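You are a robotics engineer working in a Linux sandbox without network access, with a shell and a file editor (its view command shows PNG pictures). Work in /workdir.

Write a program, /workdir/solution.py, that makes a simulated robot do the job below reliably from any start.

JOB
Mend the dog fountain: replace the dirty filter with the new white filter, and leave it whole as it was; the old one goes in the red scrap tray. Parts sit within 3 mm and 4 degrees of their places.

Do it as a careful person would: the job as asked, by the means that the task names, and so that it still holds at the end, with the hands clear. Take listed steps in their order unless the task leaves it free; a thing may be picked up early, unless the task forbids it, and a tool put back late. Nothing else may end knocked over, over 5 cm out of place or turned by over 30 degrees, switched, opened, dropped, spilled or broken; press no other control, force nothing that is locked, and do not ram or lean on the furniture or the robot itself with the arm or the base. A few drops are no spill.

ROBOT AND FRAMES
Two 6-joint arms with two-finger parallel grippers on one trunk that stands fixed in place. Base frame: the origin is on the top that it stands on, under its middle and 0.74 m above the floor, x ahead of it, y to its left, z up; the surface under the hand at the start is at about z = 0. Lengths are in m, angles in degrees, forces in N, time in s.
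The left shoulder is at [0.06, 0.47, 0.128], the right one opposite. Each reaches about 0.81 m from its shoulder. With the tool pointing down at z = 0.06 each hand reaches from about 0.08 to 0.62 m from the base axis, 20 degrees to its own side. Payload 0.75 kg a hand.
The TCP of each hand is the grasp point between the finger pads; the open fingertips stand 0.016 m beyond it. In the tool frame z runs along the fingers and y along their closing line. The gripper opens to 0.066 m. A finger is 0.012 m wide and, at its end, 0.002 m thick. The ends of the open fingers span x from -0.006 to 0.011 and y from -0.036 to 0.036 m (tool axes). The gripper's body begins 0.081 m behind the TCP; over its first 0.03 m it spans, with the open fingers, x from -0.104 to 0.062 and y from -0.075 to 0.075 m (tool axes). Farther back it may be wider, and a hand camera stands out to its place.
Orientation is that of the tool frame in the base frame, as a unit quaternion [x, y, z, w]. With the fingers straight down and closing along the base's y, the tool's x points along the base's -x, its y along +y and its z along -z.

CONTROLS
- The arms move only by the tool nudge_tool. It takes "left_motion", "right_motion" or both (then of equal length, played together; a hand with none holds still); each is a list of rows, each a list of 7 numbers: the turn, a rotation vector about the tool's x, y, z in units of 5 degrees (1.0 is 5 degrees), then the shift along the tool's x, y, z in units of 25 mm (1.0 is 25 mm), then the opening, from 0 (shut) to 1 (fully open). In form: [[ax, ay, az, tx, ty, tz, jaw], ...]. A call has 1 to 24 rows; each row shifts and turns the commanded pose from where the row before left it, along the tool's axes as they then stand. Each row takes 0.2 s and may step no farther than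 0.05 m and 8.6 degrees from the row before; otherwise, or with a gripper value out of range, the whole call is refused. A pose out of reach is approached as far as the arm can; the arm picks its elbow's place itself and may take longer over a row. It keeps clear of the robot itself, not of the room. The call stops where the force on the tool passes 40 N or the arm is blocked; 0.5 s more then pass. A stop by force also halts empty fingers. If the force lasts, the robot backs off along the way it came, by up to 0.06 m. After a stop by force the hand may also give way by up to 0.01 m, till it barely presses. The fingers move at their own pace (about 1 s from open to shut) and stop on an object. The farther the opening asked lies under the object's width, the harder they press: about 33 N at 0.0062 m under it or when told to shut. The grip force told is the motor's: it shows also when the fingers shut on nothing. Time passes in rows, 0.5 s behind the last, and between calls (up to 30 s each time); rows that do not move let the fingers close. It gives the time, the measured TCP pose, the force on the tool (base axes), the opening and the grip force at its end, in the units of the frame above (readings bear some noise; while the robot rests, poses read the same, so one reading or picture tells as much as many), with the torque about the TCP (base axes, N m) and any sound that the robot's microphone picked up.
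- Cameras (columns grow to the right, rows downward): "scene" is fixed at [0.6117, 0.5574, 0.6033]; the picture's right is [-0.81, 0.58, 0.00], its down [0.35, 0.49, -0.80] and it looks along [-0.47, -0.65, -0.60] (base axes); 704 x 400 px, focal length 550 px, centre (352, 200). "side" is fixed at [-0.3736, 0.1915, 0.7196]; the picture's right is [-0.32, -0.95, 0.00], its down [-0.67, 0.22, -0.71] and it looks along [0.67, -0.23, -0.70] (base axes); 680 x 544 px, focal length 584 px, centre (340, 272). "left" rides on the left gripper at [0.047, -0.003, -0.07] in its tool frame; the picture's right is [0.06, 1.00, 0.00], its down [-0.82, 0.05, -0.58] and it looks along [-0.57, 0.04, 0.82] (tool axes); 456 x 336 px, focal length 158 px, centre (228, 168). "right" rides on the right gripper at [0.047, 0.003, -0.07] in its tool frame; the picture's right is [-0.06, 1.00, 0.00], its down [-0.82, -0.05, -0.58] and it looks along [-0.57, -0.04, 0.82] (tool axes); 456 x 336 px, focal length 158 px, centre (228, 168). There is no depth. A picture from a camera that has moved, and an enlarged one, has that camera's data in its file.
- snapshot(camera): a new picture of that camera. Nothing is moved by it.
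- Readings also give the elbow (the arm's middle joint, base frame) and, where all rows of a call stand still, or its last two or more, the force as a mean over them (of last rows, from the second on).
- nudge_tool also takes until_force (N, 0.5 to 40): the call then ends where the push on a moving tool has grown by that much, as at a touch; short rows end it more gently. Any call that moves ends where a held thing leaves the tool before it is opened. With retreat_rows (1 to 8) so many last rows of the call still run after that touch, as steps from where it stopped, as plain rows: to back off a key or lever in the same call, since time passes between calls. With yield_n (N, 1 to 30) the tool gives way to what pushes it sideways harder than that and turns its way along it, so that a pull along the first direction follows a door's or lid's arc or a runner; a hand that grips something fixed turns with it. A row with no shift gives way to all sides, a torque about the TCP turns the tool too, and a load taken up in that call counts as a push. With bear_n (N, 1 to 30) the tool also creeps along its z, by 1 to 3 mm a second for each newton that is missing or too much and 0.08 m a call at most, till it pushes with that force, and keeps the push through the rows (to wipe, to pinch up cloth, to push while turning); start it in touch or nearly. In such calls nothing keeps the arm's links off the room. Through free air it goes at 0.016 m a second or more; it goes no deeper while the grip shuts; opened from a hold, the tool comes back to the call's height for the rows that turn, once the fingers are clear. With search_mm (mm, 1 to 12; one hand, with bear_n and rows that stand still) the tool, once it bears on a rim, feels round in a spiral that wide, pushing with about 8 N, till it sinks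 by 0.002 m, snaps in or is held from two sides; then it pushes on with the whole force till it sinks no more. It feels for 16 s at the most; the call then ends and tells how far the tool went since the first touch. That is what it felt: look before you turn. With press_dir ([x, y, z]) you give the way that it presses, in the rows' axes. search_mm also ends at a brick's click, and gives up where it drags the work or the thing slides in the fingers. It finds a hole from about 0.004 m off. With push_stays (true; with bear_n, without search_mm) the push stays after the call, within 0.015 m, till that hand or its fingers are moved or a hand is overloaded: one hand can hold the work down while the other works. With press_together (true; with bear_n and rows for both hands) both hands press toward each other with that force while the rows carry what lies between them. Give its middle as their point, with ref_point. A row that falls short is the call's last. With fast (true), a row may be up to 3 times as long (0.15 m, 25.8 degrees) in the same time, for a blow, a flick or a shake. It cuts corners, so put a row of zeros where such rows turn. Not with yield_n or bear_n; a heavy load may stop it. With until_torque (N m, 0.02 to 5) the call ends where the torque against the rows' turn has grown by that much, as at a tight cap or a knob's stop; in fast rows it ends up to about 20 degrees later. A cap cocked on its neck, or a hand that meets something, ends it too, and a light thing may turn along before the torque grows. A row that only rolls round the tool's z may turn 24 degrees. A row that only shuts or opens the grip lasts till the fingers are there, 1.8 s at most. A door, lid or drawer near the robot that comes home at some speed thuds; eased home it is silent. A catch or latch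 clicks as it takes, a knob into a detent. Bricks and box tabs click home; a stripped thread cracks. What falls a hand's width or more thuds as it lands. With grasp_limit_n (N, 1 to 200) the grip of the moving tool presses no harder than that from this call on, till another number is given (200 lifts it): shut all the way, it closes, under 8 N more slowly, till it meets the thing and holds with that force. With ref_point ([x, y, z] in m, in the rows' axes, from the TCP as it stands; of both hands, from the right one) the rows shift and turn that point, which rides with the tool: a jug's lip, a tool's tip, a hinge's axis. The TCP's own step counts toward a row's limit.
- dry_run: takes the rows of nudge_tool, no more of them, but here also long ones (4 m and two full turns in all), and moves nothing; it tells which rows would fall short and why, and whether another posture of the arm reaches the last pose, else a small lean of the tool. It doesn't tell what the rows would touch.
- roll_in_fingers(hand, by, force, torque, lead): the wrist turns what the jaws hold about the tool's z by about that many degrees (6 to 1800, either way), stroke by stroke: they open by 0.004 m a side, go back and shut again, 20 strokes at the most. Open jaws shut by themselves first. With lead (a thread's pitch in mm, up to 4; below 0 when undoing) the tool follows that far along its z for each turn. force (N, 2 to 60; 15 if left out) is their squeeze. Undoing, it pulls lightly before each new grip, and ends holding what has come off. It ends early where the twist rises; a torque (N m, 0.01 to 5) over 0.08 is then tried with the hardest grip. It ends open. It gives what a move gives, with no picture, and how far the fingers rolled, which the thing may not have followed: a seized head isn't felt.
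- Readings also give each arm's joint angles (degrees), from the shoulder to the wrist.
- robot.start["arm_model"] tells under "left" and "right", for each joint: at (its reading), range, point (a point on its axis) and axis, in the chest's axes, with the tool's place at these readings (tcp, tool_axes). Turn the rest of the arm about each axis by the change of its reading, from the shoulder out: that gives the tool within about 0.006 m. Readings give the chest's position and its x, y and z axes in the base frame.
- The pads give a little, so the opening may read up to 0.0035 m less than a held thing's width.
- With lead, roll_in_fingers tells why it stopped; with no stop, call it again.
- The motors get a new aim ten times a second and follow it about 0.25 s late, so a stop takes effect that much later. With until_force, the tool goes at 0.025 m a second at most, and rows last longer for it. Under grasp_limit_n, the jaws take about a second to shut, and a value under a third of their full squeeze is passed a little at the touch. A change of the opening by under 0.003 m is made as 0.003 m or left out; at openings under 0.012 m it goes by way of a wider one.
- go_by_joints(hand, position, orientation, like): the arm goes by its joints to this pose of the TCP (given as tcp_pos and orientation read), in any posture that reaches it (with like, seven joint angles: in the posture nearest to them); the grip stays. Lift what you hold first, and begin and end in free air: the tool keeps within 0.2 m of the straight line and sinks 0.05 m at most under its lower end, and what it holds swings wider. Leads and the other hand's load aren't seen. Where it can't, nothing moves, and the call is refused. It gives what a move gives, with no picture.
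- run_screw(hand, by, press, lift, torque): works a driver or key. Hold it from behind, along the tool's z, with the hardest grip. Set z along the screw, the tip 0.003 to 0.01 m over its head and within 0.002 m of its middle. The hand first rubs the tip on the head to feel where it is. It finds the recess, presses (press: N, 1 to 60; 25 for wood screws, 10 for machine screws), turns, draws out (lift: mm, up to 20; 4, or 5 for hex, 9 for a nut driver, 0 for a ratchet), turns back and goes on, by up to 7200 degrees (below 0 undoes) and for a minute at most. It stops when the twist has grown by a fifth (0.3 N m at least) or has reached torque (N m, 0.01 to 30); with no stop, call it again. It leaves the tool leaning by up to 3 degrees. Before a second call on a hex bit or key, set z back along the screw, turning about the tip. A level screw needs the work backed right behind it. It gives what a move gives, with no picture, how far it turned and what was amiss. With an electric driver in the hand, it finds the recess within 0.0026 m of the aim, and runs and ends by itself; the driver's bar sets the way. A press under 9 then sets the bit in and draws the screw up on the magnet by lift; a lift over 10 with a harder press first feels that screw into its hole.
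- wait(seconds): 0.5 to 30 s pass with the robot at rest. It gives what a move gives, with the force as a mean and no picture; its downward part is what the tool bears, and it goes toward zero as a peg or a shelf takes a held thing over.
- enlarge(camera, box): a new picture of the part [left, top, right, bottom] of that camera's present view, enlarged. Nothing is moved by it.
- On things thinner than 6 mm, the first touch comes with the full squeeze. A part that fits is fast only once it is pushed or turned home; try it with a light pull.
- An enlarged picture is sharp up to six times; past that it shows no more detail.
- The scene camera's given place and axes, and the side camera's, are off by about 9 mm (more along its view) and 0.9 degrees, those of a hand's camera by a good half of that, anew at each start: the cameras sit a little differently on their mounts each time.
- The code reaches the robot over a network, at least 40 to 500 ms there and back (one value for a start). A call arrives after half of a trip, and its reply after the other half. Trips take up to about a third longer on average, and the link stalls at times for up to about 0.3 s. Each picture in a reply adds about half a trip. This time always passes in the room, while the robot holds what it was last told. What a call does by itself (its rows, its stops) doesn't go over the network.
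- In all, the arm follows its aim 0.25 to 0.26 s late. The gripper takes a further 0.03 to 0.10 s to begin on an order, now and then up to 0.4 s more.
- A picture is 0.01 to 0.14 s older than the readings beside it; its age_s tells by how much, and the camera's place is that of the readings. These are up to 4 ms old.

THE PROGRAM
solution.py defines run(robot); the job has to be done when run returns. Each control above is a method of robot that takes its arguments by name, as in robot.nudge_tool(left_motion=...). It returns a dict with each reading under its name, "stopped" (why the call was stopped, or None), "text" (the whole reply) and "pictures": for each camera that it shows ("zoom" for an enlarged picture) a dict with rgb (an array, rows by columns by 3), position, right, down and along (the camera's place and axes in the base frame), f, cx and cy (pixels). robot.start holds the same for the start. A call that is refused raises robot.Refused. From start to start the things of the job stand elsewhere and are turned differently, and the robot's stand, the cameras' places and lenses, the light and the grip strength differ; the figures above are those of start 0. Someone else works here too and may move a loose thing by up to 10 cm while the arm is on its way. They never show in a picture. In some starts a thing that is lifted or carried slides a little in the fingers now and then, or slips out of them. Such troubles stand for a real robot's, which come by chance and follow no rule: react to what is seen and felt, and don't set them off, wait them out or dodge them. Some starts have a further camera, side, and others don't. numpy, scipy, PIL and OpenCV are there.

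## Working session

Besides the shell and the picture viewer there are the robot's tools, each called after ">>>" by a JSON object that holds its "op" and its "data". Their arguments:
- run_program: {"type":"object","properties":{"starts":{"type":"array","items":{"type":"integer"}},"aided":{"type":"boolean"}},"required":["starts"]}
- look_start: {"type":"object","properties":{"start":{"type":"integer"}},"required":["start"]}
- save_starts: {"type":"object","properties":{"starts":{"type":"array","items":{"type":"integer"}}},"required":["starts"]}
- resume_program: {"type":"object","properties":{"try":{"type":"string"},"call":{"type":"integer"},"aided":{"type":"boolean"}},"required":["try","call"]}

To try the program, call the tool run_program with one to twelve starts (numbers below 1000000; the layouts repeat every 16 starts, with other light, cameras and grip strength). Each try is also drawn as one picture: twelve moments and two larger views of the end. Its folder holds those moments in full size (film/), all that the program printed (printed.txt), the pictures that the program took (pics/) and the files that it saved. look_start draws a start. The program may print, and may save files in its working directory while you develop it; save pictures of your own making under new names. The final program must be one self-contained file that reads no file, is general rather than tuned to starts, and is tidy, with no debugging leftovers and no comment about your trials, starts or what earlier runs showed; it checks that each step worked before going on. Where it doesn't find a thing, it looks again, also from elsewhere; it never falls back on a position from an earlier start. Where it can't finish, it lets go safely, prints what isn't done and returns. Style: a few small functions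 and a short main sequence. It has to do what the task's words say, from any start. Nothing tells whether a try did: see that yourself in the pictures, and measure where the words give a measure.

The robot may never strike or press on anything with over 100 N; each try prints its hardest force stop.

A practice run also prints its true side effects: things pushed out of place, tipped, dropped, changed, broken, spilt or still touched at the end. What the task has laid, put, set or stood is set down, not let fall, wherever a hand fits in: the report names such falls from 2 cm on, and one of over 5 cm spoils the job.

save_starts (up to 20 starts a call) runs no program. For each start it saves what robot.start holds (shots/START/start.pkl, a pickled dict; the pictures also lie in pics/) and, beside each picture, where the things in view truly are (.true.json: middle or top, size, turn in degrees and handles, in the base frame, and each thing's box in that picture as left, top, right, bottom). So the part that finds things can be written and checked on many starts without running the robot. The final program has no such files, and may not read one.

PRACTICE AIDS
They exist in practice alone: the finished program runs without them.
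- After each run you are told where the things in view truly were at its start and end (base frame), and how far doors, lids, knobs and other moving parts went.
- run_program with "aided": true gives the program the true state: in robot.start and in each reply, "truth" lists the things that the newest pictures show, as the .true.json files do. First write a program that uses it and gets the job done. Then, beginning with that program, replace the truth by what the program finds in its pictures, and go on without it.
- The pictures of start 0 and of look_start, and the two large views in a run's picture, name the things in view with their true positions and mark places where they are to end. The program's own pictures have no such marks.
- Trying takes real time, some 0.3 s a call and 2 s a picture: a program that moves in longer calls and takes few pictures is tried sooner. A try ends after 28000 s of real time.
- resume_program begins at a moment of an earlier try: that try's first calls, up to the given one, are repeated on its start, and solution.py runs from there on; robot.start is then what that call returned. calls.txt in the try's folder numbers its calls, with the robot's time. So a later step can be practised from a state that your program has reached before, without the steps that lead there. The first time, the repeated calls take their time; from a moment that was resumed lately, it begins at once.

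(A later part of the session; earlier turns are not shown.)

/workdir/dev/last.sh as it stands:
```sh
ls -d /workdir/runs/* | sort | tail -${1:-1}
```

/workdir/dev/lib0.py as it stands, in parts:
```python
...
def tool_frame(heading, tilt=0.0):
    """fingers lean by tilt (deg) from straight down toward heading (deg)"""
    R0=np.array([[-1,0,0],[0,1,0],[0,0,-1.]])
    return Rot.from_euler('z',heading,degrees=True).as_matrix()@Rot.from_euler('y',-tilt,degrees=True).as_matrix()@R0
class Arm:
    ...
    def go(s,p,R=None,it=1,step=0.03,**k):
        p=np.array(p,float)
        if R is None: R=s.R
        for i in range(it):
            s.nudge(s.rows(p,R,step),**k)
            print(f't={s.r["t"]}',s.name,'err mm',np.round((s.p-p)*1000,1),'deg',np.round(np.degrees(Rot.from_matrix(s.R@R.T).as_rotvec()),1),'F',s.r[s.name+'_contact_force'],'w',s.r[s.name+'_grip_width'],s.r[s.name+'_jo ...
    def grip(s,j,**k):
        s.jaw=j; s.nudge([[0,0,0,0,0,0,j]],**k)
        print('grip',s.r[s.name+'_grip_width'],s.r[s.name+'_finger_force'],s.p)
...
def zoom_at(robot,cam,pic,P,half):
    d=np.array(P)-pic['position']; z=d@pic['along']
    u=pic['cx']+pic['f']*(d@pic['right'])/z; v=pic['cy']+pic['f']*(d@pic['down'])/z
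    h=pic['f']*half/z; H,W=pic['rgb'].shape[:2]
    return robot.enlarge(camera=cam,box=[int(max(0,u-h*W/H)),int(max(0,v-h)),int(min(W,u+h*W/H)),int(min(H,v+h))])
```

View /tmp/a.png

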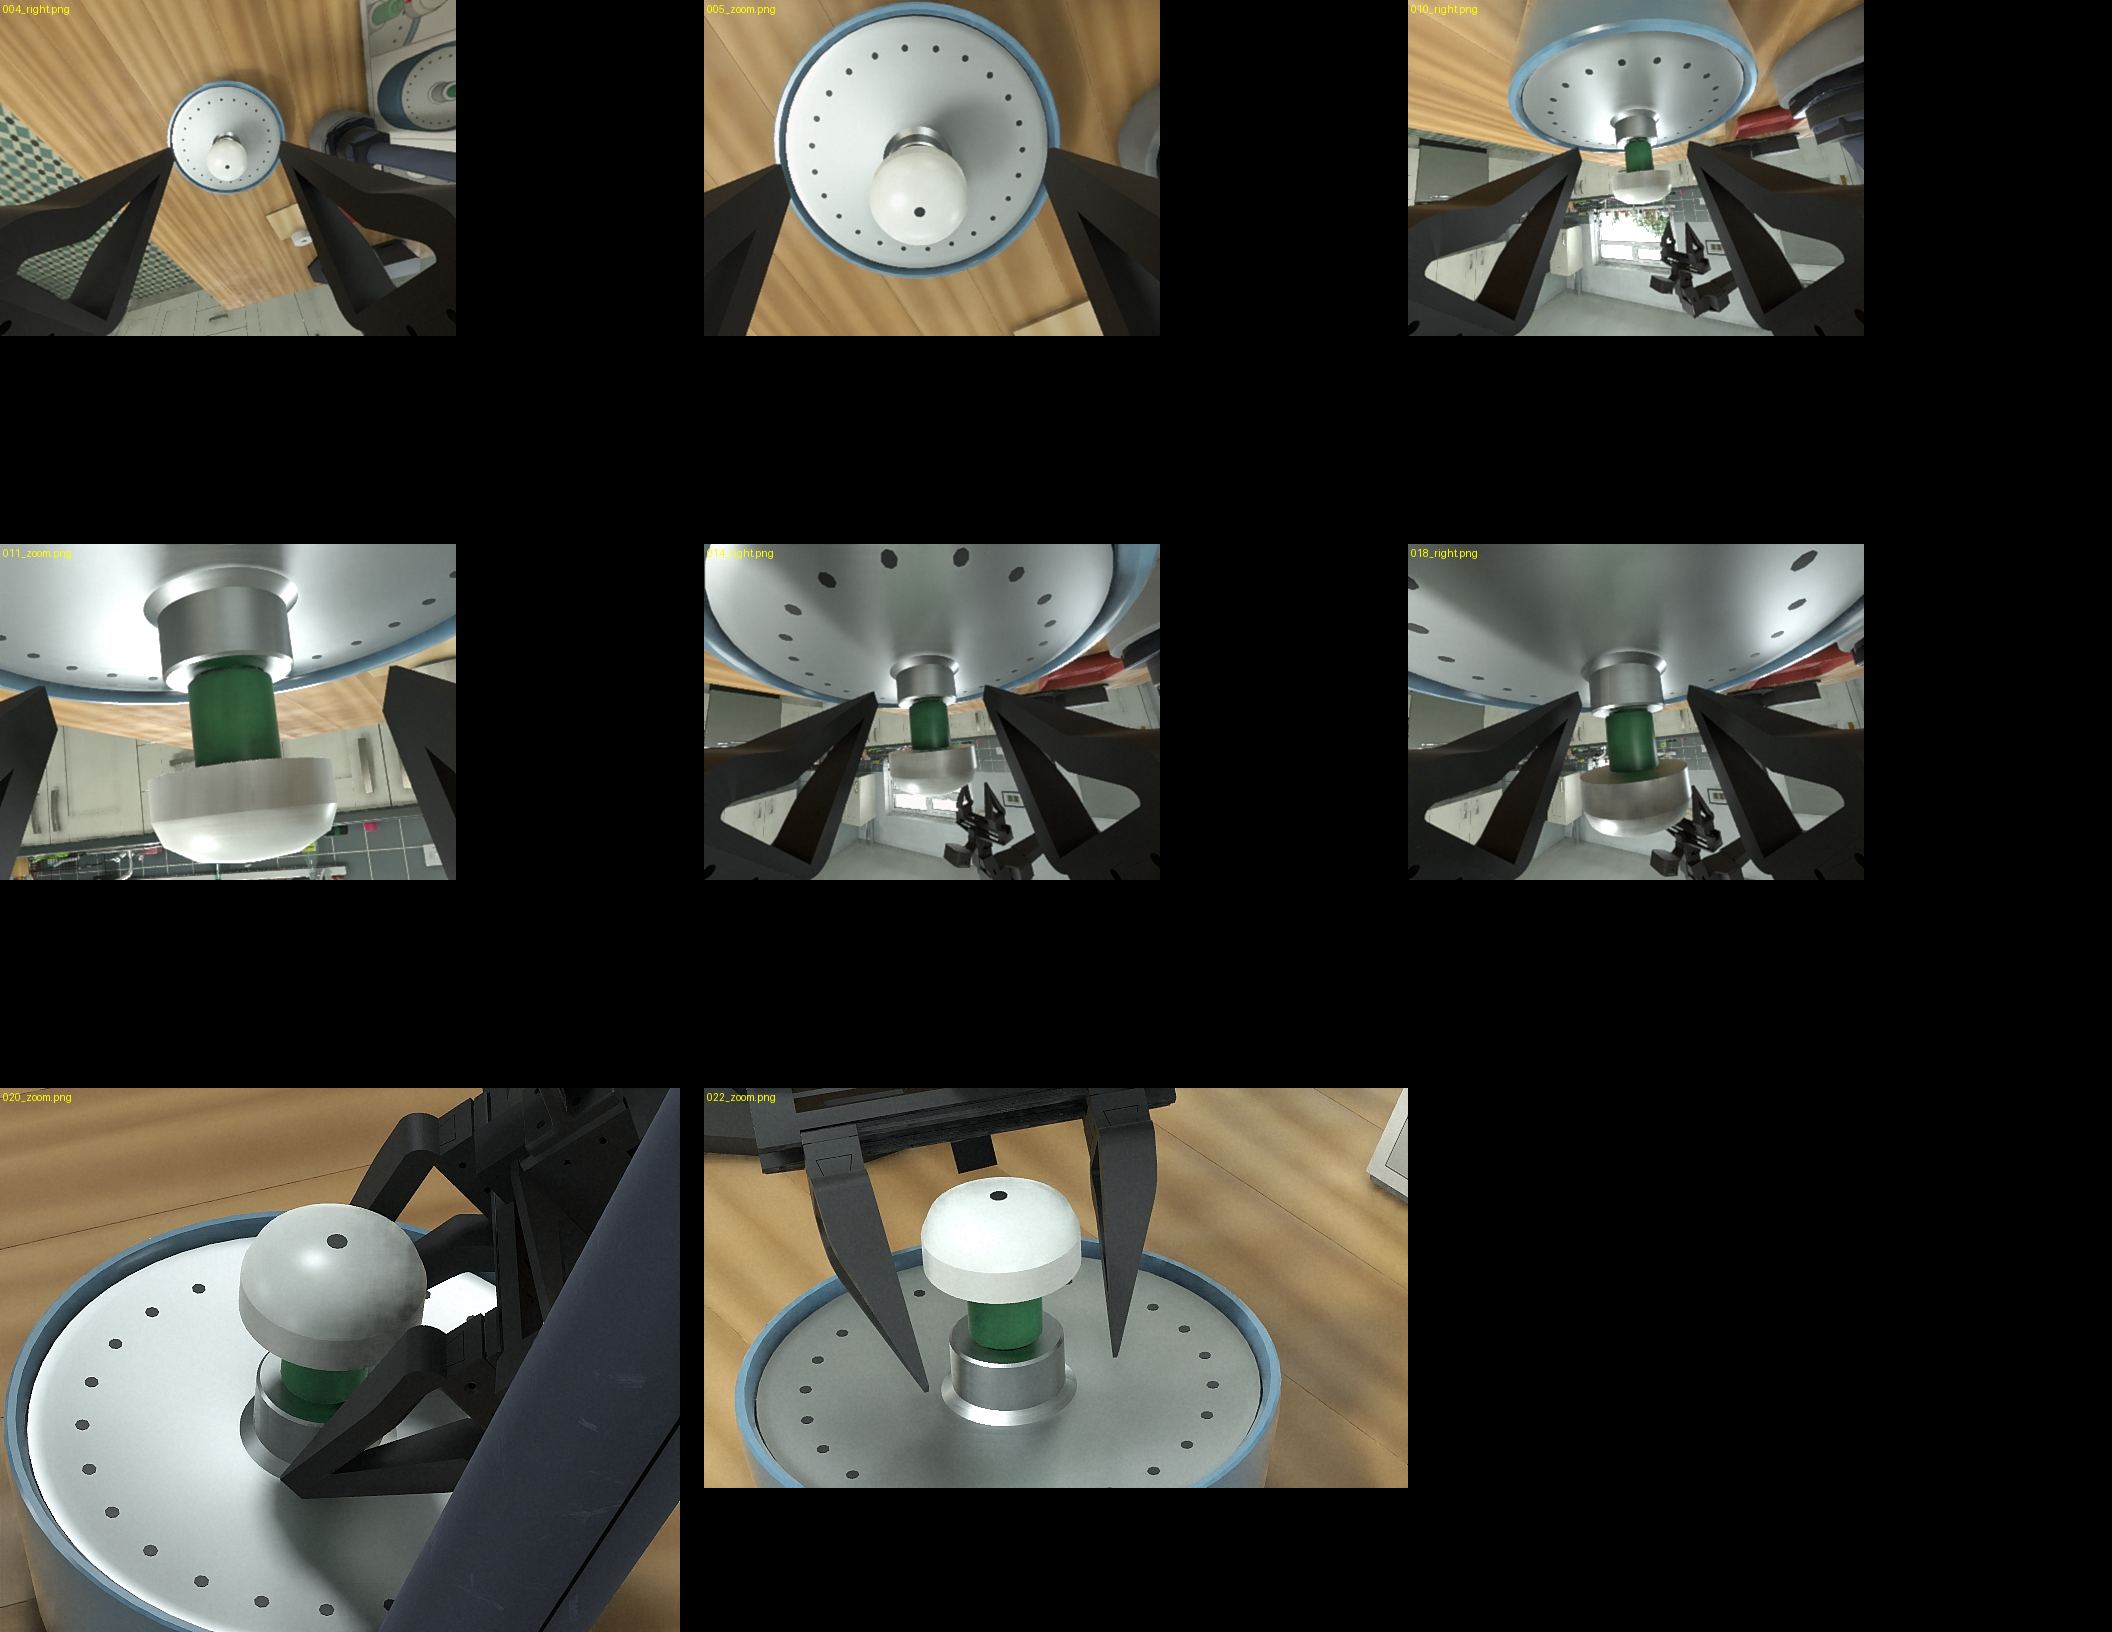

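```bash
cd /workdir; cat > dev/mont.py <<'E'
import sys,os
from PIL import Image, ImageDraw
if os.path.exists('/tmp/a.png'): os.remove('/tmp/a.png')
cols=int(sys.argv[1]); fs=sys.argv[2:]
w=int(os.environ.get('W',456)); h=int(w*336/456)
W=Image.new('RGB',(w*cols,h*((len(fs)+cols-1)//cols)))
for i,f in enumerate(fs):
    m=Image.open(f).convert('RGB'); k=min(w/m.width,h/m.height); m=m.resize((int(m.width*k),int(m.height*k)),Image.LANCZOS)
    ImageDraw.Draw(m).text((3,3),f.split('/')[-1],fill=(255,255,0))
    W.paste(m,((i%cols)*w,(i//cols)*h))
W.save('/tmp/a.png')
E
cat dev/lib0.py > solution.py; cat >> solution.py <<'E'
def run(robot):
    robot.start=robot.wait(seconds=0.5)
    a=Arm(robot,'right'); b=Arm(robot,'left')
    c=np.array([0.198,-0.1,0])
    h=np.degrees(np.arctan2(*(c-a.sh)[1::-1]))
    u=np.array([np.cos(np.radians(h)),np.sin(np.radians(h)),0]); v=np.array([-u[1],u[0],0])
    a.go(a.p+0.002*v+0.002*u-[0,0,0.002],tool_frame(h,45))
    a.grip(0)
    robot.snapshot(camera='right')
    a.go(a.p+[0,0,0.015],tool_frame(h,45),step=0.003)
    robot.snapshot(camera='right')
    a.go(a.p+[0,0,0.04],tool_frame(h,45),step=0.005)
    s2=robot.snapshot(camera='scene')['pictures']['scene']
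    zoom_at(robot,'scene',s2,c+[0,0,0.10],0.1)
    a.go([0.30,-0.30,0.14],tool_frame(35,45),step=0.015)
    robot.snapshot(camera='right')
    zoom_at(robot,'scene',s2,c+[0,0,0.05],0.07)
    s=robot.snapshot(camera='side')['pictures']['side']
    zoom_at(robot,'side',s,c+[0,0,0.05],0.08)
    b.r=a.r
    hb=np.degrees(np.arctan2(*(c-b.sh)[1::-1]))
    b.go(c+[0,0.02,0.15],tool_frame(hb,15),it=2)
    p=robot.snapshot(camera='left')['pictures']['left']
    zoom_at(robot,'left',p,c+[0,0,0.05],0.05)
E
```

```text
(no output)
```

>>> {"op": "resume_program", "data": {"try": "005_start0", "call": 19, "aided": true}}

```text
start 0: the program ran to its end; ended at 43 s after 18 calls; force stops 0; side effects: fountain bell is still touched; picture: runs/006_start0/film.png
truly, at the start (base frame, m): dog fountain bowl middle [0.198, -0.1, 0.039], turned 129.0 degrees; white filter middle [0.139, 0.256, 0.016], turned -132.0 degrees; fountain drinking dish middle [0.198, -0.1, 0.075], turned 129.0 degrees; fountain spout middle [0.198, -0.1, 0.095], turned 129.0 degrees; fountain bell middle [0.198, -0.1, 0.13], turned 129.0 degrees; scrap tray top [0.011, 0.194, 0.004], turned 91.0 degrees; filter board middle [0.146, 0.192, 0.004], turned 93.0 degrees; red scrap tray middle [0.011, 0.194, 0.013], turned 91.0 degrees
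truly, at the end (base frame, m): dog fountain bowl middle [0.197, -0.1, 0.039], turned 129.0 degrees; white filter middle [0.139, 0.256, 0.016], turned -132.0 degrees; fountain drinking dish middle [0.196, -0.1, 0.075], turned 129.0 degrees; fountain spout middle [0.197, -0.1, 0.095], turned 129.0 degrees; fountain bell middle [0.299, -0.301, 0.186], turned 94.0 degrees; scrap tray top [0.011, 0.194, 0.004], turned 91.0 degrees; orange t-shirt middle [0.38, -0.561, 0.011], its own corners (two of the hem, then the upper outer ends) [[0.26, -0.585, 0.013], [0.262, -0.52, 0.009], [0.348, -0.491, 0.009], [0.347, -0.634, 0.011]], the middle of its top edge [0.255, -0.564, 0.008], 27% lying open; filter board middle [0.146, 0.192, 0.004], turned 93.0 degrees; red scrap tray middle [0.011, 0.194, 0.013], turned 91.0 degrees; dog fountain leaflet middle [-0.165, -0.01, 0.133], turned 90.0 degrees
t=22.5 right err mm [ 2.4 -1.9  0.2] deg [-0.1  0.2 -0.1] F [-0.6, -3.5, 1.4] w 0.066 [70.5, -4.5, 0.0, 137.4, -16.4, 2.3, 17.2]
grip 0.0414 32.5 [ 0.1959 -0.0968  0.0863]
t=26.8 right err mm [-0.9 -1.2 -8.6] deg [-0.9  0.4 -0.1] F [2.1, 1.8, -6.1] w 0.0413 [70.3, -5.6, 0.0, 136.4, -5.4, 5.3, 6.0]
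t=30.0 right err mm [-1.  -0.2  1. ] deg [ 0.2  0.1 -0. ] F [1.5, -0.4, -4.2] w 0.0413 [70.4, -11.4, 0.0, 133.5, -2.0, 12.7, 2.6]
t=35.2 right err mm [-0.3  4.9  3.3] deg [1.6 0.1 0.3] F [3.7, 2.0, 0.2] w 0.0412 [35.6, -33.9, 0.0, 149.1, 2.3, 19.1, -1.0]
t=40.4 left err mm [ 0.8  1.6 -0.8] deg [ 0.6 -0.1  0.1] F [-1.8, 8.7, -1.9] w 0.066 [75.9, 33.8, 0.0, 56.5, -0.3, 75.4, -0.4]
t=41.4 left err mm [ 0.8 -0.6 -0.5] deg [ 0.3 -0.1  0.2] F [-0.9, 5.0, -1.5] w 0.066 [75.9, 34.0, 0.0, 56.2, -0.1, 75.1, -0.4]
```

```bash
cd /workdir; R=$(sh dev/last.sh); ls $R/pics/*.png | xargs -n1 basename | tr '\n' ' '; tail -2 $R/calls.txt; python3 dev/mont.py 3 $(ls $R/pics/*.png | grep -v -E "000_|side|scene" | tail -8)
```

```text
023_zoom.png 028_right.png 030_right.png 033_scene.png 034_zoom.png 036_right.png 038_zoom.png 039_side.png 040_zoom.png 044_left.png 045_zoom.png 36 41.8 s snapshot
37 42.3 s enlarge
```

View /tmp/a.png

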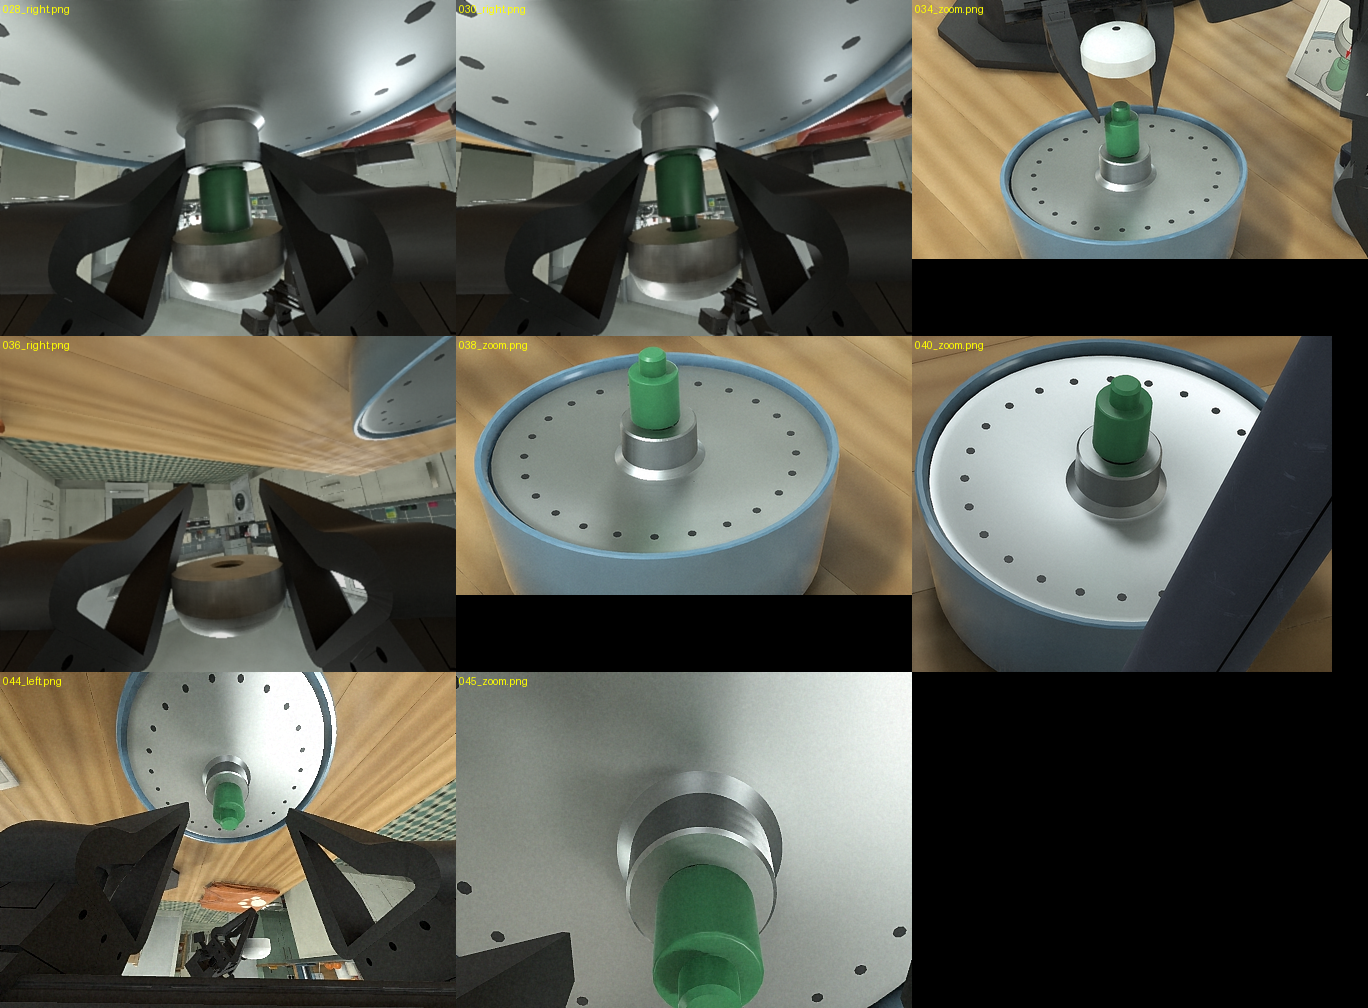

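```bash
cd /workdir; cat dev/lib0.py > solution.py; cat >> solution.py <<'E'
def run(robot):
    robot.start=robot.wait(seconds=0.5)
    a=Arm(robot,'right'); b=Arm(robot,'left'); a.jaw=0
    c=np.array([0.197,-0.1,0])
    hb=np.degrees(np.arctan2(*(c-b.sh)[1::-1]))
    b.go(c+[0,0,0.11],tool_frame(hb,15),it=2)
    robot.snapshot(camera='left')
    b.go(c+[0,0,0.088],tool_frame(hb,15),it=2)
    b.grip(0)
    robot.snapshot(camera='left')
    b.go(b.p+[0,0,0.03],tool_frame(hb,15),step=0.005)
    robot.snapshot(camera='left')
    b.go(b.p+[0,0,0.02],tool_frame(hb,15),step=0.005)
    b.go([0.33,0.12,0.13],tool_frame(-52,15),step=0.015)
    robot.snapshot(camera='left')
    s2=robot.snapshot(camera='scene')['pictures']['scene']
    zoom_at(robot,'scene',s2,c+[0,0,0.05],0.07)
    s=robot.snapshot(camera='side')['pictures']['side']
    r=zoom_at(robot,'side',s,c+[0,0,0.05],0.08)
    print(r['truth'])
    a.r=b.r
    h=np.degrees(np.arctan2(*(c-a.sh)[1::-1]))
    a.go(c+[0,0,0.17],tool_frame(h,0),it=1)
    p=robot.snapshot(camera='right')['pictures']['right']
    zoom_at(robot,'right',p,c+[0,0,0.05],0.05)
E
```

```text
(no output)
```

>>> {"op": "resume_program", "data": {"try": "006_start0", "call": 37, "aided": true}}

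```text
start 0: the program ran to its end; ended at 66 s after 20 calls; force stops 0; side effects: fountain dish is still touched; fountain bell is still touched; picture: runs/007_start0/film.png
truly, at the start (base frame, m): dog fountain bowl middle [0.198, -0.1, 0.039], turned 129.0 degrees; white filter middle [0.139, 0.256, 0.016], turned -132.0 degrees; fountain drinking dish middle [0.198, -0.1, 0.075], turned 129.0 degrees; fountain spout middle [0.198, -0.1, 0.095], turned 129.0 degrees; fountain bell middle [0.198, -0.1, 0.13], turned 129.0 degrees; scrap tray top [0.011, 0.194, 0.004], turned 91.0 degrees; filter board middle [0.146, 0.192, 0.004], turned 93.0 degrees; red scrap tray middle [0.011, 0.194, 0.013], turned 91.0 degrees
truly, at the end (base frame, m): dog fountain bowl middle [0.197, -0.097, 0.039], turned 130.0 degrees; white filter middle [0.139, 0.256, 0.016], turned -132.0 degrees; fountain drinking dish middle [0.328, 0.118, 0.124], turned 153.0 degrees; fountain spout middle [0.328, 0.118, 0.143], turned 153.0 degrees; fountain bell middle [0.207, -0.076, 0.201], turned 137.0 degrees; dirty filter middle [0.197, -0.097, 0.05], turned 130.0 degrees; scrap tray top [0.011, 0.194, 0.004], turned 91.0 degrees; filter board middle [0.146, 0.192, 0.004], turned 93.0 degrees; red scrap tray middle [0.011, 0.194, 0.013], turned 91.0 degrees; dog fountain leaflet middle [-0.165, -0.01, 0.133], turned 90.0 degrees
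.9 -1.5] deg [-0.1 -0.2 -0.3] F [-2.2, 9.0, -1.9] w 0.066 [76.6, 39.2, 0.0, 54.9, 0.0, 70.9, -0.3]
t=47.6 left err mm [-0.9 -3.2  8.2] deg [-1.  -0.  -0.2] F [1.3, -0.7, 1.9] w 0.066 [76.6, 39.3, 0.0, 57.2, 0.2, 67.5, -0.2]
t=48.7 left err mm [-1.4 -0.6  0. ] deg [-0.1  0.  -0.1] F [-0.3, -2.1, 4.0] w 0.066 [76.6, 39.6, 0.0, 58.1, 0.1, 67.3, 0.0]
grip 0.0392 32.9 [ 0.1979 -0.0999  0.0876]
t=53.2 left err mm [ -1.4   4.8 -14. ] deg [2.  0.4 0.5] F [-1.5, 7.5, -4.0] w 0.039 [76.4, 39.7, 0.0, 54.6, -0.1, 72.8, 0.3]
t=55.5 left err mm [ 0.1 -1.1 -9.1] deg [ 0.9  0.1 -0.1] F [1.9, -6.7, -3.9] w 0.039 [76.5, 38.8, 0.0, 54.4, -0.1, 72.8, -0.1]
t=59.9 left err mm [-0.2 -3.1  5.4] deg [-2.1  0.4 -0.4] F [3.2, -5.1, -1.1] w 0.039 [51.9, 8.2, 0.0, 99.2, 2.0, 56.3, -1.2]
[{'name': 'dog fountain bowl', 'centre': [0.197, -0.097, 0.039], 'size': [0.192, 0.192, 0.078], 'yaw': 130.0, 'tilt': 0, 'foot_top_z': [0.0, 0.078]}, {'name': 'white filter', 'centre': [0.139, 0.256, 0.016], 'size': [0.054, 0.054, 0.02], 'yaw': -132.0, 'tilt': 14, 'foot_top_z': [-0.003, 0.035]}, {'name': 'fountain drinking dish', 'centre': [0.328, 0.117, 0.124], 'size': [0.178, 0.178, 0.026], 'yaw': 153.0, 'tilt': 5, 'foot_top_z': [0.1, 0.148]}, {'name': 'fountain spout', 'centre': [0.328, 0.118, 0.143], 'size': [0.026, 0.026, 0.067], 'yaw': 153.0, 'tilt': 5, 'foot_top_z': [0.108, 0.178]}, {'name': 'fountain bell', 'centre': [0.298, -0.302, 0.186], 'size': [0.054, 0.054, 0.026], 'yaw': 94.0, 'tilt': 3, 'foot_top_z': [0.172, 0.2]}, {'name': 'dirty filter', 'centre': [0.197, -0.097, 0.05], 'size': [0.054, 0.054, 0.02], 'yaw': 130.0, 'tilt': 0, 'foot_top_z': [0.04, 0.06]}, {'name': 'scrap tray', 'top': [0.011, 0.194, 0.004], 'size': [0.114, 0.114], 'yaw': 91.0}, {'name': 'filter board', 'centre': [0.146, 0.192, 0.004],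 'size': [0.11, 0.11, 0.008], 'yaw': 93.0, 'tilt': 0, 'foot_top_z': [0.0, 0.008]}, {'name': 'orange t-shirt', 'centre': [0.38, -0.561, 0.011], 'corners': [[0.491, -0.463, 0.01], [0.267, -0.456, 0.009], [0.268, -0.662, 0.007], [0.489, -0.655, 0.014]], 'top_z': 0.032, 'own_corners': [[0.26, -0.585, 0.013], [0.262, -0.52, 0.009], [0.348, -0.491, 0.009], [0.347, -0.634, 0.011]], 'lies_open': 0.27, 'neck': [0.255, -0.564, 0.008]}, {'name': 'red scrap tray', 'centre': [0.011, 0.194, 0.013], 'size': [0.12, 0.12, 0.025], 'yaw': 91.0, 'tilt': 0, 'foot_top_z': [0.0, 0.025]}]
t=65.0 right err mm [ 2.3 -4.9  0.2] deg [-0.2 -0.5 -0.4] F [-1.1, -4.4, -1.3] w 0.041 [69.4, 6.8, 0.0, 92.6, -0.5, 80.7, 0.1]
```

```bash
cd /workdir; R=$(sh dev/last.sh); ls $R/pics/*.png | xargs -n1 basename | tr '\n' ' '; tail -2 $R/calls.txt; python3 dev/mont.py 3 $(ls $R/pics/*.png | grep -v -E "000_|side|scene" | tail -8)
```

```text
047_zoom.png 052_left.png 056_left.png 059_left.png 063_left.png 064_scene.png 065_zoom.png 066_side.png 067_zoom.png 069_right.png 070_zoom.png 56 65.3 s snapshot
57 65.8 s enlarge
```

View /tmp/a.png

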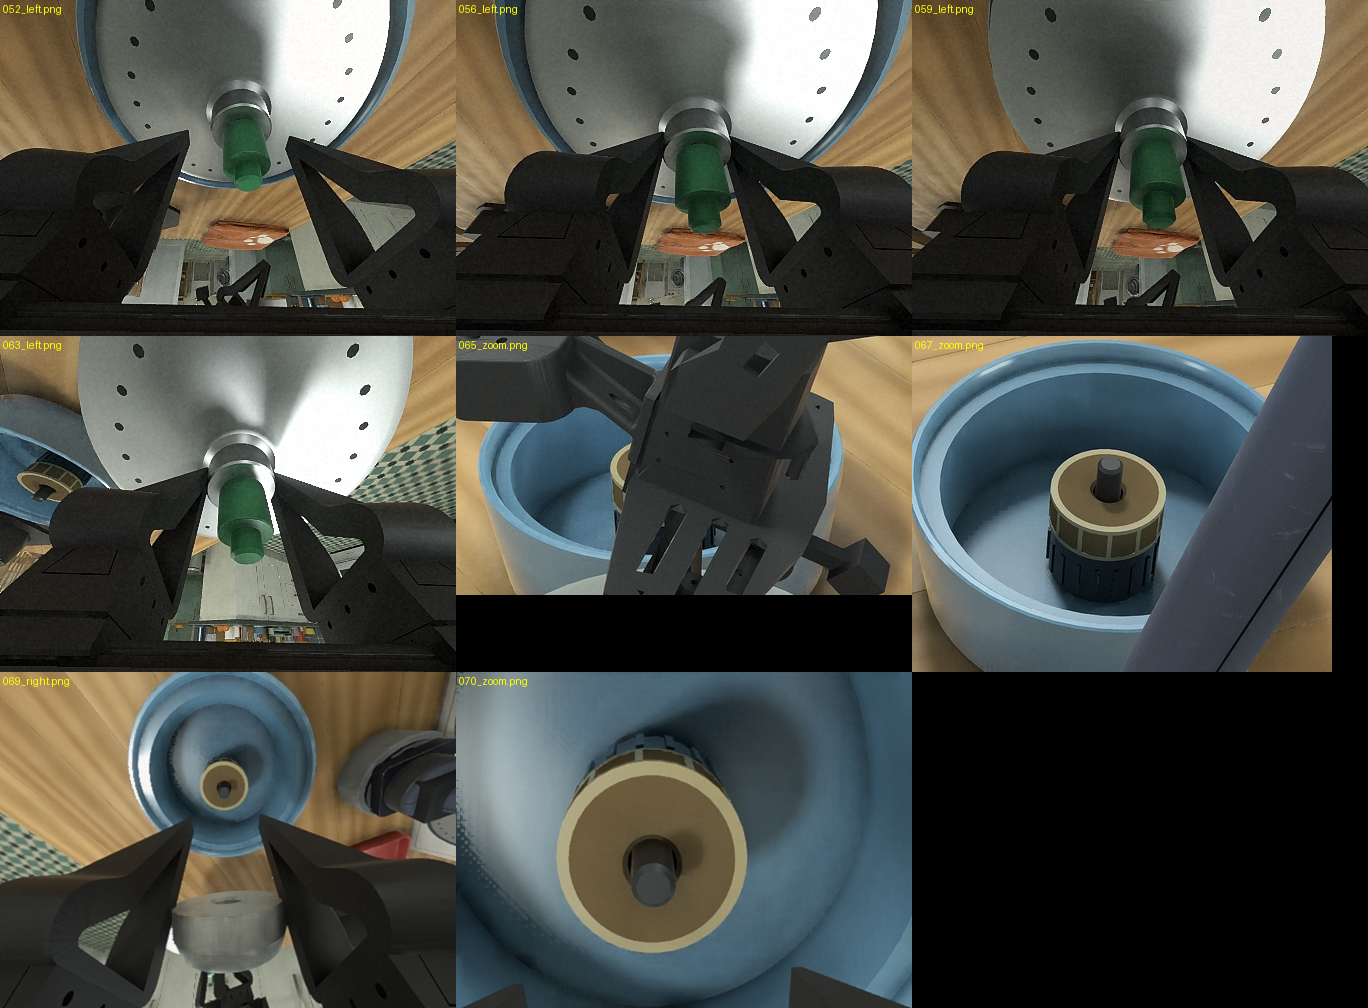

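```bash
cd /workdir; cat dev/lib0.py > solution.py; cat >> solution.py <<'E'
def run(robot):
    robot.start=robot.wait(seconds=0.5)
    a=Arm(robot,'right'); b=Arm(robot,'left'); a.jaw=0; b.jaw=0
    c=np.array([0.197,-0.097,0])
    b.go([0.40,0.12,0.30],tool_frame(-46,15),step=0.015)
    a.r=b.r
    a.go([0.2,-0.2,0.2],tool_frame(60,20),it=1)
    a.go([0.20,-0.19,0.125],tool_frame(60,30),it=1)
    p=robot.snapshot(camera='right')['pictures']['right']
    zoom_at(robot,'right',p,c+[0,0,0.06],0.04)
    a.go([0.33,-0.10,0.14],tool_frame(60,30),it=1)
    a.go([0.37,0.03,0.12],tool_frame(60,45),it=1)
    a.grip(0)
    p=robot.snapshot(camera='right')['pictures']['right']
    b.r=a.r
    zoom_at(robot,'right',p,b.p-[0,0,0.02],0.03)
    s2=robot.snapshot(camera='scene')['pictures']['scene']
    zoom_at(robot,'scene',s2,c+[0,0,0.05],0.07)
    s=robot.snapshot(camera='side')['pictures']['side']
    r=zoom_at(robot,'side',s,[0.139,0.256,0.02],0.05)
    r=zoom_at(robot,'scene',s2,[0.139,0.256,0.02],0.05)
E
```

```text
(no output)
```

>>> {"op": "resume_program", "data": {"try": "007_start0", "call": 57, "aided": true}}

```text
start 0: the program ran to its end; ended at 83 s after 16 calls; force stops 0; side effects: fountain dish is still touched; fountain bell is still touched; picture: runs/008_start0/film.png
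truly, at the start (base frame, m): dog fountain bowl middle [0.198, -0.1, 0.039], turned 129.0 degrees; white filter middle [0.139, 0.256, 0.016], turned -132.0 degrees; fountain drinking dish middle [0.198, -0.1, 0.075], turned 129.0 degrees; fountain spout middle [0.198, -0.1, 0.095], turned 129.0 degrees; fountain bell middle [0.198, -0.1, 0.13], turned 129.0 degrees; scrap tray top [0.011, 0.194, 0.004], turned 91.0 degrees; filter board middle [0.146, 0.192, 0.004], turned 93.0 degrees; red scrap tray middle [0.011, 0.194, 0.013], turned 91.0 degrees
truly, at the end (base frame, m): dog fountain bowl middle [0.197, -0.097, 0.039], turned 130.0 degrees; white filter middle [0.139, 0.256, 0.016], turned -132.0 degrees; fountain drinking dish middle [0.396, 0.12, 0.291], turned 160.0 degrees; fountain spout middle [0.396, 0.121, 0.31], turned 160.0 degrees; fountain bell middle [0.376, 0.025, 0.166], turned 119.0 degrees; dirty filter middle [0.197, -0.097, 0.05], turned 130.0 degrees; scrap tray top [0.011, 0.194, 0.004], turned 91.0 degrees; filter board middle [0.146, 0.192, 0.004], turned 93.0 degrees; red scrap tray middle [0.011, 0.194, 0.013], turned 91.0 degrees
t=70.7 left err mm [-4.3  1.2  1.8] deg [-0.3  0.1 -0.5] F [-4.4, 5.8, -6.3] w 0.039 [45.9, 17.9, 0.0, 52.7, 0.4, 94.3, -0.6]
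t=72.4 right err mm [-0.3  5.7 -0.4] deg [-0.4  0.2  1. ] F [1.3, 2.8, 1.6] w 0.0409 [63.7, -21.5, 0.0, 119.4, -1.0, 62.7, 3.0]
t=73.8 right err mm [ 2.2 -0.1  4.6] deg [ 0.7 -0.4 -0.7] F [0.7, -0.4, 1.1] w 0.0409 [64.9, -22.5, 0.0, 137.5, -5.2, 34.4, 8.9]
t=76.9 right err mm [-5.3 -2.6 -7.5] deg [-0.4  0.6  0.1] F [-3.7, -3.0, 0.0] w 0.0409 [52.5, 3.8, 0.0, 109.0, 6.3, 38.3, -11.5]
t=78.8 right err mm [ 2.  -2.5  0.5] deg [-0.6  0.3 -0. ] F [-2.7, -4.7, 0.0] w 0.0409 [57.3, 23.0, 0.0, 90.2, 4.8, 22.7, -6.5]
grip 0.0409 31.2 [0.3726 0.0283 0.1208]
```

```bash
cd /workdir; R=$(sh dev/last.sh); ls $R/pics/*.png | xargs -n1 basename | tr '\n' ' '; tail -2 $R/calls.txt; python3 dev/mont.py 3 $(ls $R/pics/*.png | grep -v -E "000_|side|scene" | tail -6)
```

```text
073_zoom.png 079_right.png 080_zoom.png 085_right.png 086_zoom.png 087_scene.png 088_zoom.png 089_side.png 090_zoom.png 091_zoom.png 72 82.4 s enlarge
73 82.9 s enlarge
```

View /tmp/a.png

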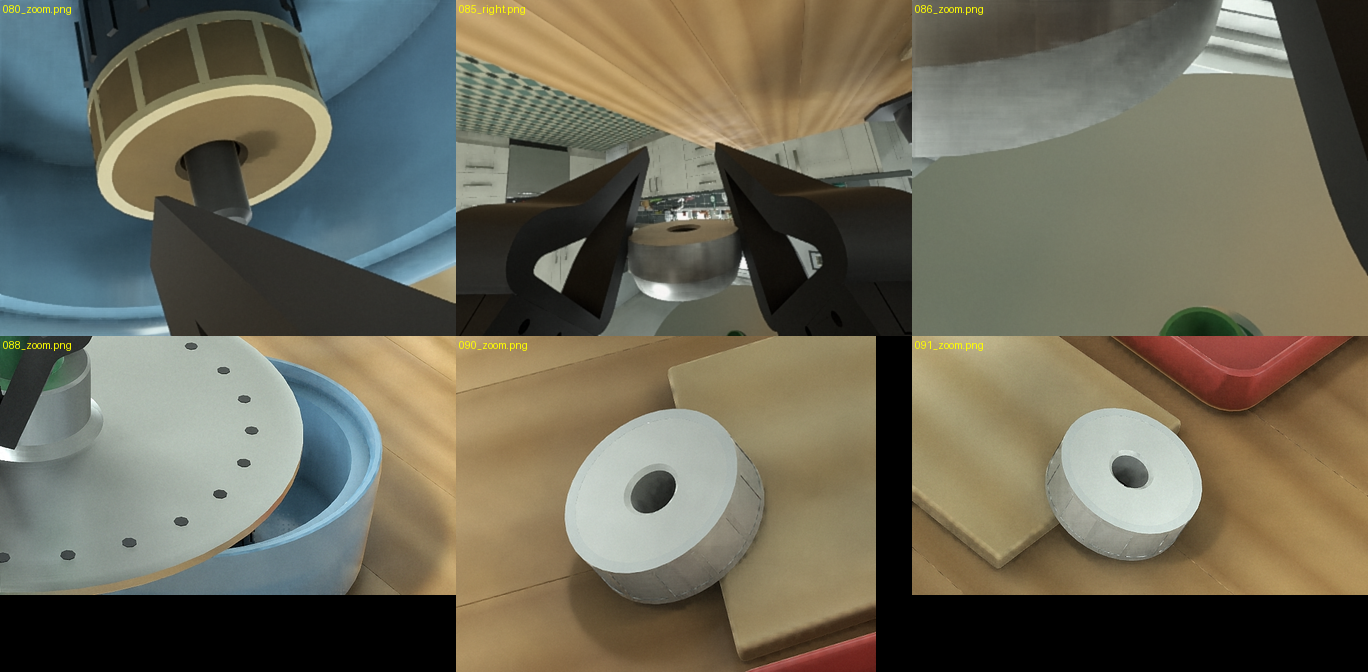

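```bash
cd /workdir; cat > dev/vt.py <<'E'
import json,numpy as np,cv2
from PIL import Image
from scipy.spatial.transform import Rotation as Rot
from scipy.optimize import least_squares
from scipy import ndimage as ndi
np.set_printoptions(precision=4,suppress=True,linewidth=200)
def load(f):
    d=json.load(open(f.replace('.png','.json')))
    d={k:(np.array(v) if isinstance(v,list) else v) for k,v in d.items()}
    d['rgb']=np.array(Image.open(f).convert('RGB')); return d
def proj(pic,P):
    d=np.asarray(P)-pic['position']; z=d@pic['along']
    return np.stack([pic['cx']+pic['f']*(d@pic['right'])/z-.5,pic['cy']+pic['f']*(d@pic['down'])/z-.5],-1)
def blobs(pic,k=25,thr=0.65):
    g=cv2.GaussianBlur(pic['rgb'].mean(2).astype(np.float32),(0,0),0.7)
    cl=cv2.morphologyEx(g,cv2.MORPH_CLOSE,cv2.getStructuringElement(cv2.MORPH_ELLIPSE,(k,k)))
    dark=1-g/np.maximum(cl,1)
    n,lab,st,ce=cv2.connectedComponentsWithStats((dark>1-thr).astype(np.uint8))
    out=[]
    for i in range(1,n):
        x,y,w,h,a=st[i]
        if a<4 or a<0.55*w*h or max(w,h)>3*min(w,h): continue
        out.append(ce[i])
    return np.array(out)
E
cat > dev/m1.py <<'E'
from vt import *
# fit hole ring to get the true camera pose, then unwrap in (r,z) terms
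def fit(f,c,Rh=0.072,zh=0.066):
    pic=load(f); B=blobs(pic)
    def pts(x):
        a=np.radians(np.arange(24)*15)+x[5]
        P=np.c_[Rh*np.cos(a),Rh*np.sin(a),0*a]
        return Rot.from_rotvec([x[3],x[4],0]).apply(P)+[c[0],c[1],zh]+x[:3]
    best=None
    for dx in np.arange(-.02,.021,.005):
      for dy in np.arange(-.02,.021,.005):
        for ph in (0,.09,.17):
          x=np.array([dx,dy,0,0,0,ph])
          D=np.linalg.norm(proj(pic,pts(x))[:,None]-B[None],axis=2)
          s=np.minimum(D.min(1),20).sum()
          if best is None or s<best[0]: best=(s,x)
    x=best[1]
    for th in (25,12,5,3):
        D=np.linalg.norm(proj(pic,pts(x))[:,None]-B[None],axis=2); m=D.min(1)<th; j=D.argmin(1)
        r=least_squares(lambda x:(proj(pic,pts(x))[m]-B[j[m]]).ravel(),x,loss='soft_l1'); x=r.x
    print(f,m.sum(),np.sqrt((r.fun**2).mean()),x[:3]*1000,np.degrees(x[3:]))
    R=Rot.from_rotvec([x[3],x[4],0]).as_matrix(); o=np.array([c[0],c[1],zh])+x[:3]-R@[0,0,zh]
    return pic,o,R
def section(pic,o,R,name):
    # picture resampled on the plane through the axis that faces the camera, and on the plane along the view
    d=R.T@(pic['position']-o); d[2]=0; d/=np.linalg.norm(d); s=np.array([-d[1],d[0],0])
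    return d,s
if __name__=='__main__':
    import sys
    for f in ['../runs/006_start0/pics/040_zoom.png','../runs/006_start0/pics/038_zoom.png','../runs/005_start0/pics/020_zoom.png','../runs/005_start0/pics/022_zoom.png','../runs/005_start0/pics/005_zoom.png','../runs/003_start15/pics/007_zoom.png']:
        fit(f,(0.198,-0.1) if 'start0' in f else (0.229,-0.068))
E
cd dev; python3 m1.py
```

```text
../runs/006_start0/pics/040_zoom.png 17 0.24637215490950026 [ 6.1601  2.4227 -5.5974] [ 0.1142 -0.0601  9.4514]
../runs/006_start0/pics/038_zoom.png 22 0.07424750489477361 [17.5248  3.3774  1.9536] [ 0.6402  0.0619 10.0757]
../runs/005_start0/pics/020_zoom.png 12 0.38508501141795787 [ 9.6134  1.0408 -7.9019] [-0.0458 -0.2372  9.4025]
../runs/005_start0/pics/022_zoom.png 14 0.06593300857896463 [18.8456  2.9488  2.0021] [ 0.626   0.0574 10.0316]
../runs/005_start0/pics/005_zoom.png 24 0.08692834216279009 [ 9.6198 -5.3671 -0.5029] [-1.9501 -1.6779 11.671 ]
../runs/003_start15/pics/007_zoom.png 16 0.2549416332243276 [-10.0554  -2.5797   9.0287] [-0.52    0.0471  2.0462]
```

```bash
cd /workdir/dev; cat > m2.py <<'E'
from m1 import *
def peaks(pic,o,R,rs,zs,arc=(0,360),n=14):
    d,s=section(pic,o,R,'')
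    g=cv2.GaussianBlur(np.log(pic['rgb'].astype(np.float32)+10),(0,0),0.8)
    gx=cv2.Sobel(g,cv2.CV_32F,1,0)/8; gy=cv2.Sobel(g,cv2.CV_32F,0,1)/8
    a=np.radians(np.linspace(*arc,120))
    U=(np.cos(a)[:,None]*d+np.sin(a)[:,None]*s)
    S=np.zeros((len(rs),len(zs)))
    for i,r in enumerate(rs):
        P=(r*U[None]+zs[:,None,None]*np.array([0,0,1.]))@R.T+o
        q=proj(pic,P); t=np.gradient(q,axis=1); t/=np.linalg.norm(t,axis=2,keepdims=True)
        qx,qy=q[...,0].astype(np.float32),q[...,1].astype(np.float32)
        G=cv2.remap(gx,qx,qy,cv2.INTER_LINEAR)*t[...,1:]-cv2.remap(gy,qx,qy,cv2.INTER_LINEAR)*t[...,:1]
        S[i]=np.sqrt(np.linalg.norm(G,axis=2)).mean(1)
    m=(S==ndi.maximum_filter(S,7)); idx=np.argwhere(m); idx=idx[np.argsort(-S[m])][:n]
    print('  ',[(round(rs[i]*1000,1),round(zs[j]*1000,1),round(S[i,j],2)) for i,j in idx])
if __name__=='__main__':
  np.set_printoptions(legacy='1.25')
  for f in ['../runs/006_start0/pics/040_zoom.png','../runs/006_start0/pics/038_zoom.png']:
    pic,o,R=fit(f,(0.198,-0.1))
    peaks(pic,o,R,np.arange(.083,.1,.0002),np.arange(.058,.084,.0002),n=8)
    peaks(pic,o,R,np.arange(.016,.03,.0002),np.arange(.058,.095,.0002),arc=(-90,90),n=8)
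    peaks(pic,o,R,np.arange(.004,.015,.0002),np.arange(.085,.135,.0002),arc=(-90,90),n=8)
    peaks(pic,o,R,np.arange(.004,.015,.0002),np.arange(.085,.135,.0002),arc=(90,270),n=6)
  pic,o,R=fit('../runs/005_start0/pics/022_zoom.png',(0.198,-0.1))
  peaks(pic,o,R,np.arange(.022,.03,.0002),np.arange(.11,.14,.0002),arc=(-90,90),n=4)
  peaks(pic,o,R,np.arange(.001,.005,.0002),np.arange(.135,.15,.0002),n=2)
  pic,o,R=fit('../runs/006_start0/pics/040_zoom.png',(0.198,-0.1))
  pic=load('../runs/007_start0/pics/067_zoom.png'); o=o+[0,0.003,0]
  peaks(pic,o,R,np.arange(.07,.1,.0002),np.arange(.05,.084,.0002),arc=(100,300),n=10)
  peaks(pic,o,R,np.arange(.02,.03,.0002),np.arange(.03,.07,.0002),arc=(-90,90),n=8)
  peaks(pic,o,R,np.arange(.003,.012,.0002),np.arange(.055,.09,.0002),n=8)
E
python3 m2.py; python3 -c "
from PIL import Image
a=Image.open('../runs/007_start0/pics/067_zoom.png').crop((0,0,480,360)).resize((800,600),Image.LANCZOS); a.save('/tmp/a.png')"
```

```text
../runs/006_start0/pics/040_zoom.png 17 0.24637215490950026 [ 6.1601  2.4227 -5.5974] [ 0.1142 -0.0601  9.4514]
   [(88.8, 66.6, 0.6), (92.2, 73.0, 0.38), (94.8, 73.2, 0.35), (95.2, 60.6, 0.34), (95.6, 72.0, 0.34), (93.6, 71.6, 0.31), (93.2, 74.4, 0.29), (94.6, 70.6, 0.29)]
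   [(20.0, 87.8, 0.56), (20.0, 69.8, 0.54), (19.0, 88.8, 0.54), (24.0, 66.4, 0.51), (18.8, 86.2, 0.46), (16.0, 94.2, 0.37), (16.0, 83.4, 0.32), (23.0, 73.2, 0.3)]
   [(12.4, 90.4, 0.71), (13.0, 92.2, 0.71), (7.4, 85.0, 0.59), (6.2, 85.0, 0.48), (7.0, 129.0, 0.42), (5.4, 130.4, 0.42), (13.0, 119.0, 0.42), (8.6, 133.6, 0.42)]
   [(7.0, 128.8, 0.74), (12.8, 119.0, 0.57), (13.0, 134.8, 0.37), (13.2, 110.4, 0.31), (13.2, 113.6, 0.31), (13.2, 95.4, 0.31)]
../runs/006_start0/pics/038_zoom.png 22 0.07424750489477361 [17.5248  3.3774  1.9536] [ 0.6402  0.0619 10.0757]
   [(88.6, 66.8, 0.39), (93.6, 72.4, 0.32), (90.8, 68.2, 0.3), (89.0, 68.8, 0.3), (96.6, 71.0, 0.29), (95.0, 70.2, 0.28), (91.6, 71.0, 0.27), (87.6, 76.6, 0.24)]
   [(20.0, 69.8, 0.57), (19.0, 88.8, 0.52), (16.6, 87.0, 0.47), (20.0, 87.8, 0.46), (24.0, 66.2, 0.4), (17.4, 67.8, 0.4), (17.0, 85.4, 0.39), (16.0, 84.8, 0.39)]
   [(10.8, 88.4, 0.51), (4.6, 85.0, 0.5), (14.6, 85.6, 0.47), (11.6, 89.8, 0.46), (8.6, 86.8, 0.46), (13.4, 91.2, 0.43), (4.8, 126.2, 0.38), (4.8, 116.8, 0.34)]
   [(4.0, 130.2, 0.35), (8.0, 127.6, 0.33), (5.6, 120.4, 0.28), (12.8, 124.4, 0.28), (10.8, 117.8, 0.27), (12.2, 116.6, 0.27)]
../runs/005_start0/pics/022_zoom.png 14 0.06593300857896463 [18.8456  2.9488  2.0021] [ 0.626   0.0574 10.0316]
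   [(27.0, 118.4, 0.63), (27.2, 130.6, 0.34), (27.2, 122.6, 0.19), (27.2, 125.0, 0.19)]
   [(3.0, 144.2, 1.0), (1.0, 145.8, 0.64)]
../runs/006_start0/pics/040_zoom.png 17 0.24637215490950026 [ 6.1601  2.4227 -5.5974] [ 0.1142 -0.0601  9.4514]
   [(79.6, 63.8, 0.56), (92.2, 72.6, 0.37), (88.4, 62.2, 0.33), (94.6, 72.8, 0.31), (92.4, 75.0, 0.3), (91.8, 59.2, 0.3), (81.2, 69.2, 0.26), (89.0, 54.8, 0.26), (91.4, 52.6, 0.26), (86.0, 57.6, 0.26)]
   [(27.2, 41.6, 0.67), (27.2, 61.8, 0.66), (23.8, 61.8, 0.64), (26.2, 40.4, 0.63), (27.0, 59.0, 0.55), (26.4, 43.2, 0.52), (27.4, 44.4, 0.52), (23.2, 36.8, 0.49)]
   [(7.2, 60.2, 0.63), (8.6, 61.8, 0.54), (4.4, 79.6, 0.5), (6.0, 78.2, 0.48), (6.8, 82.4, 0.41), (3.0, 55.6, 0.4), (8.4, 80.8, 0.38), (3.0, 86.2, 0.38)]
```

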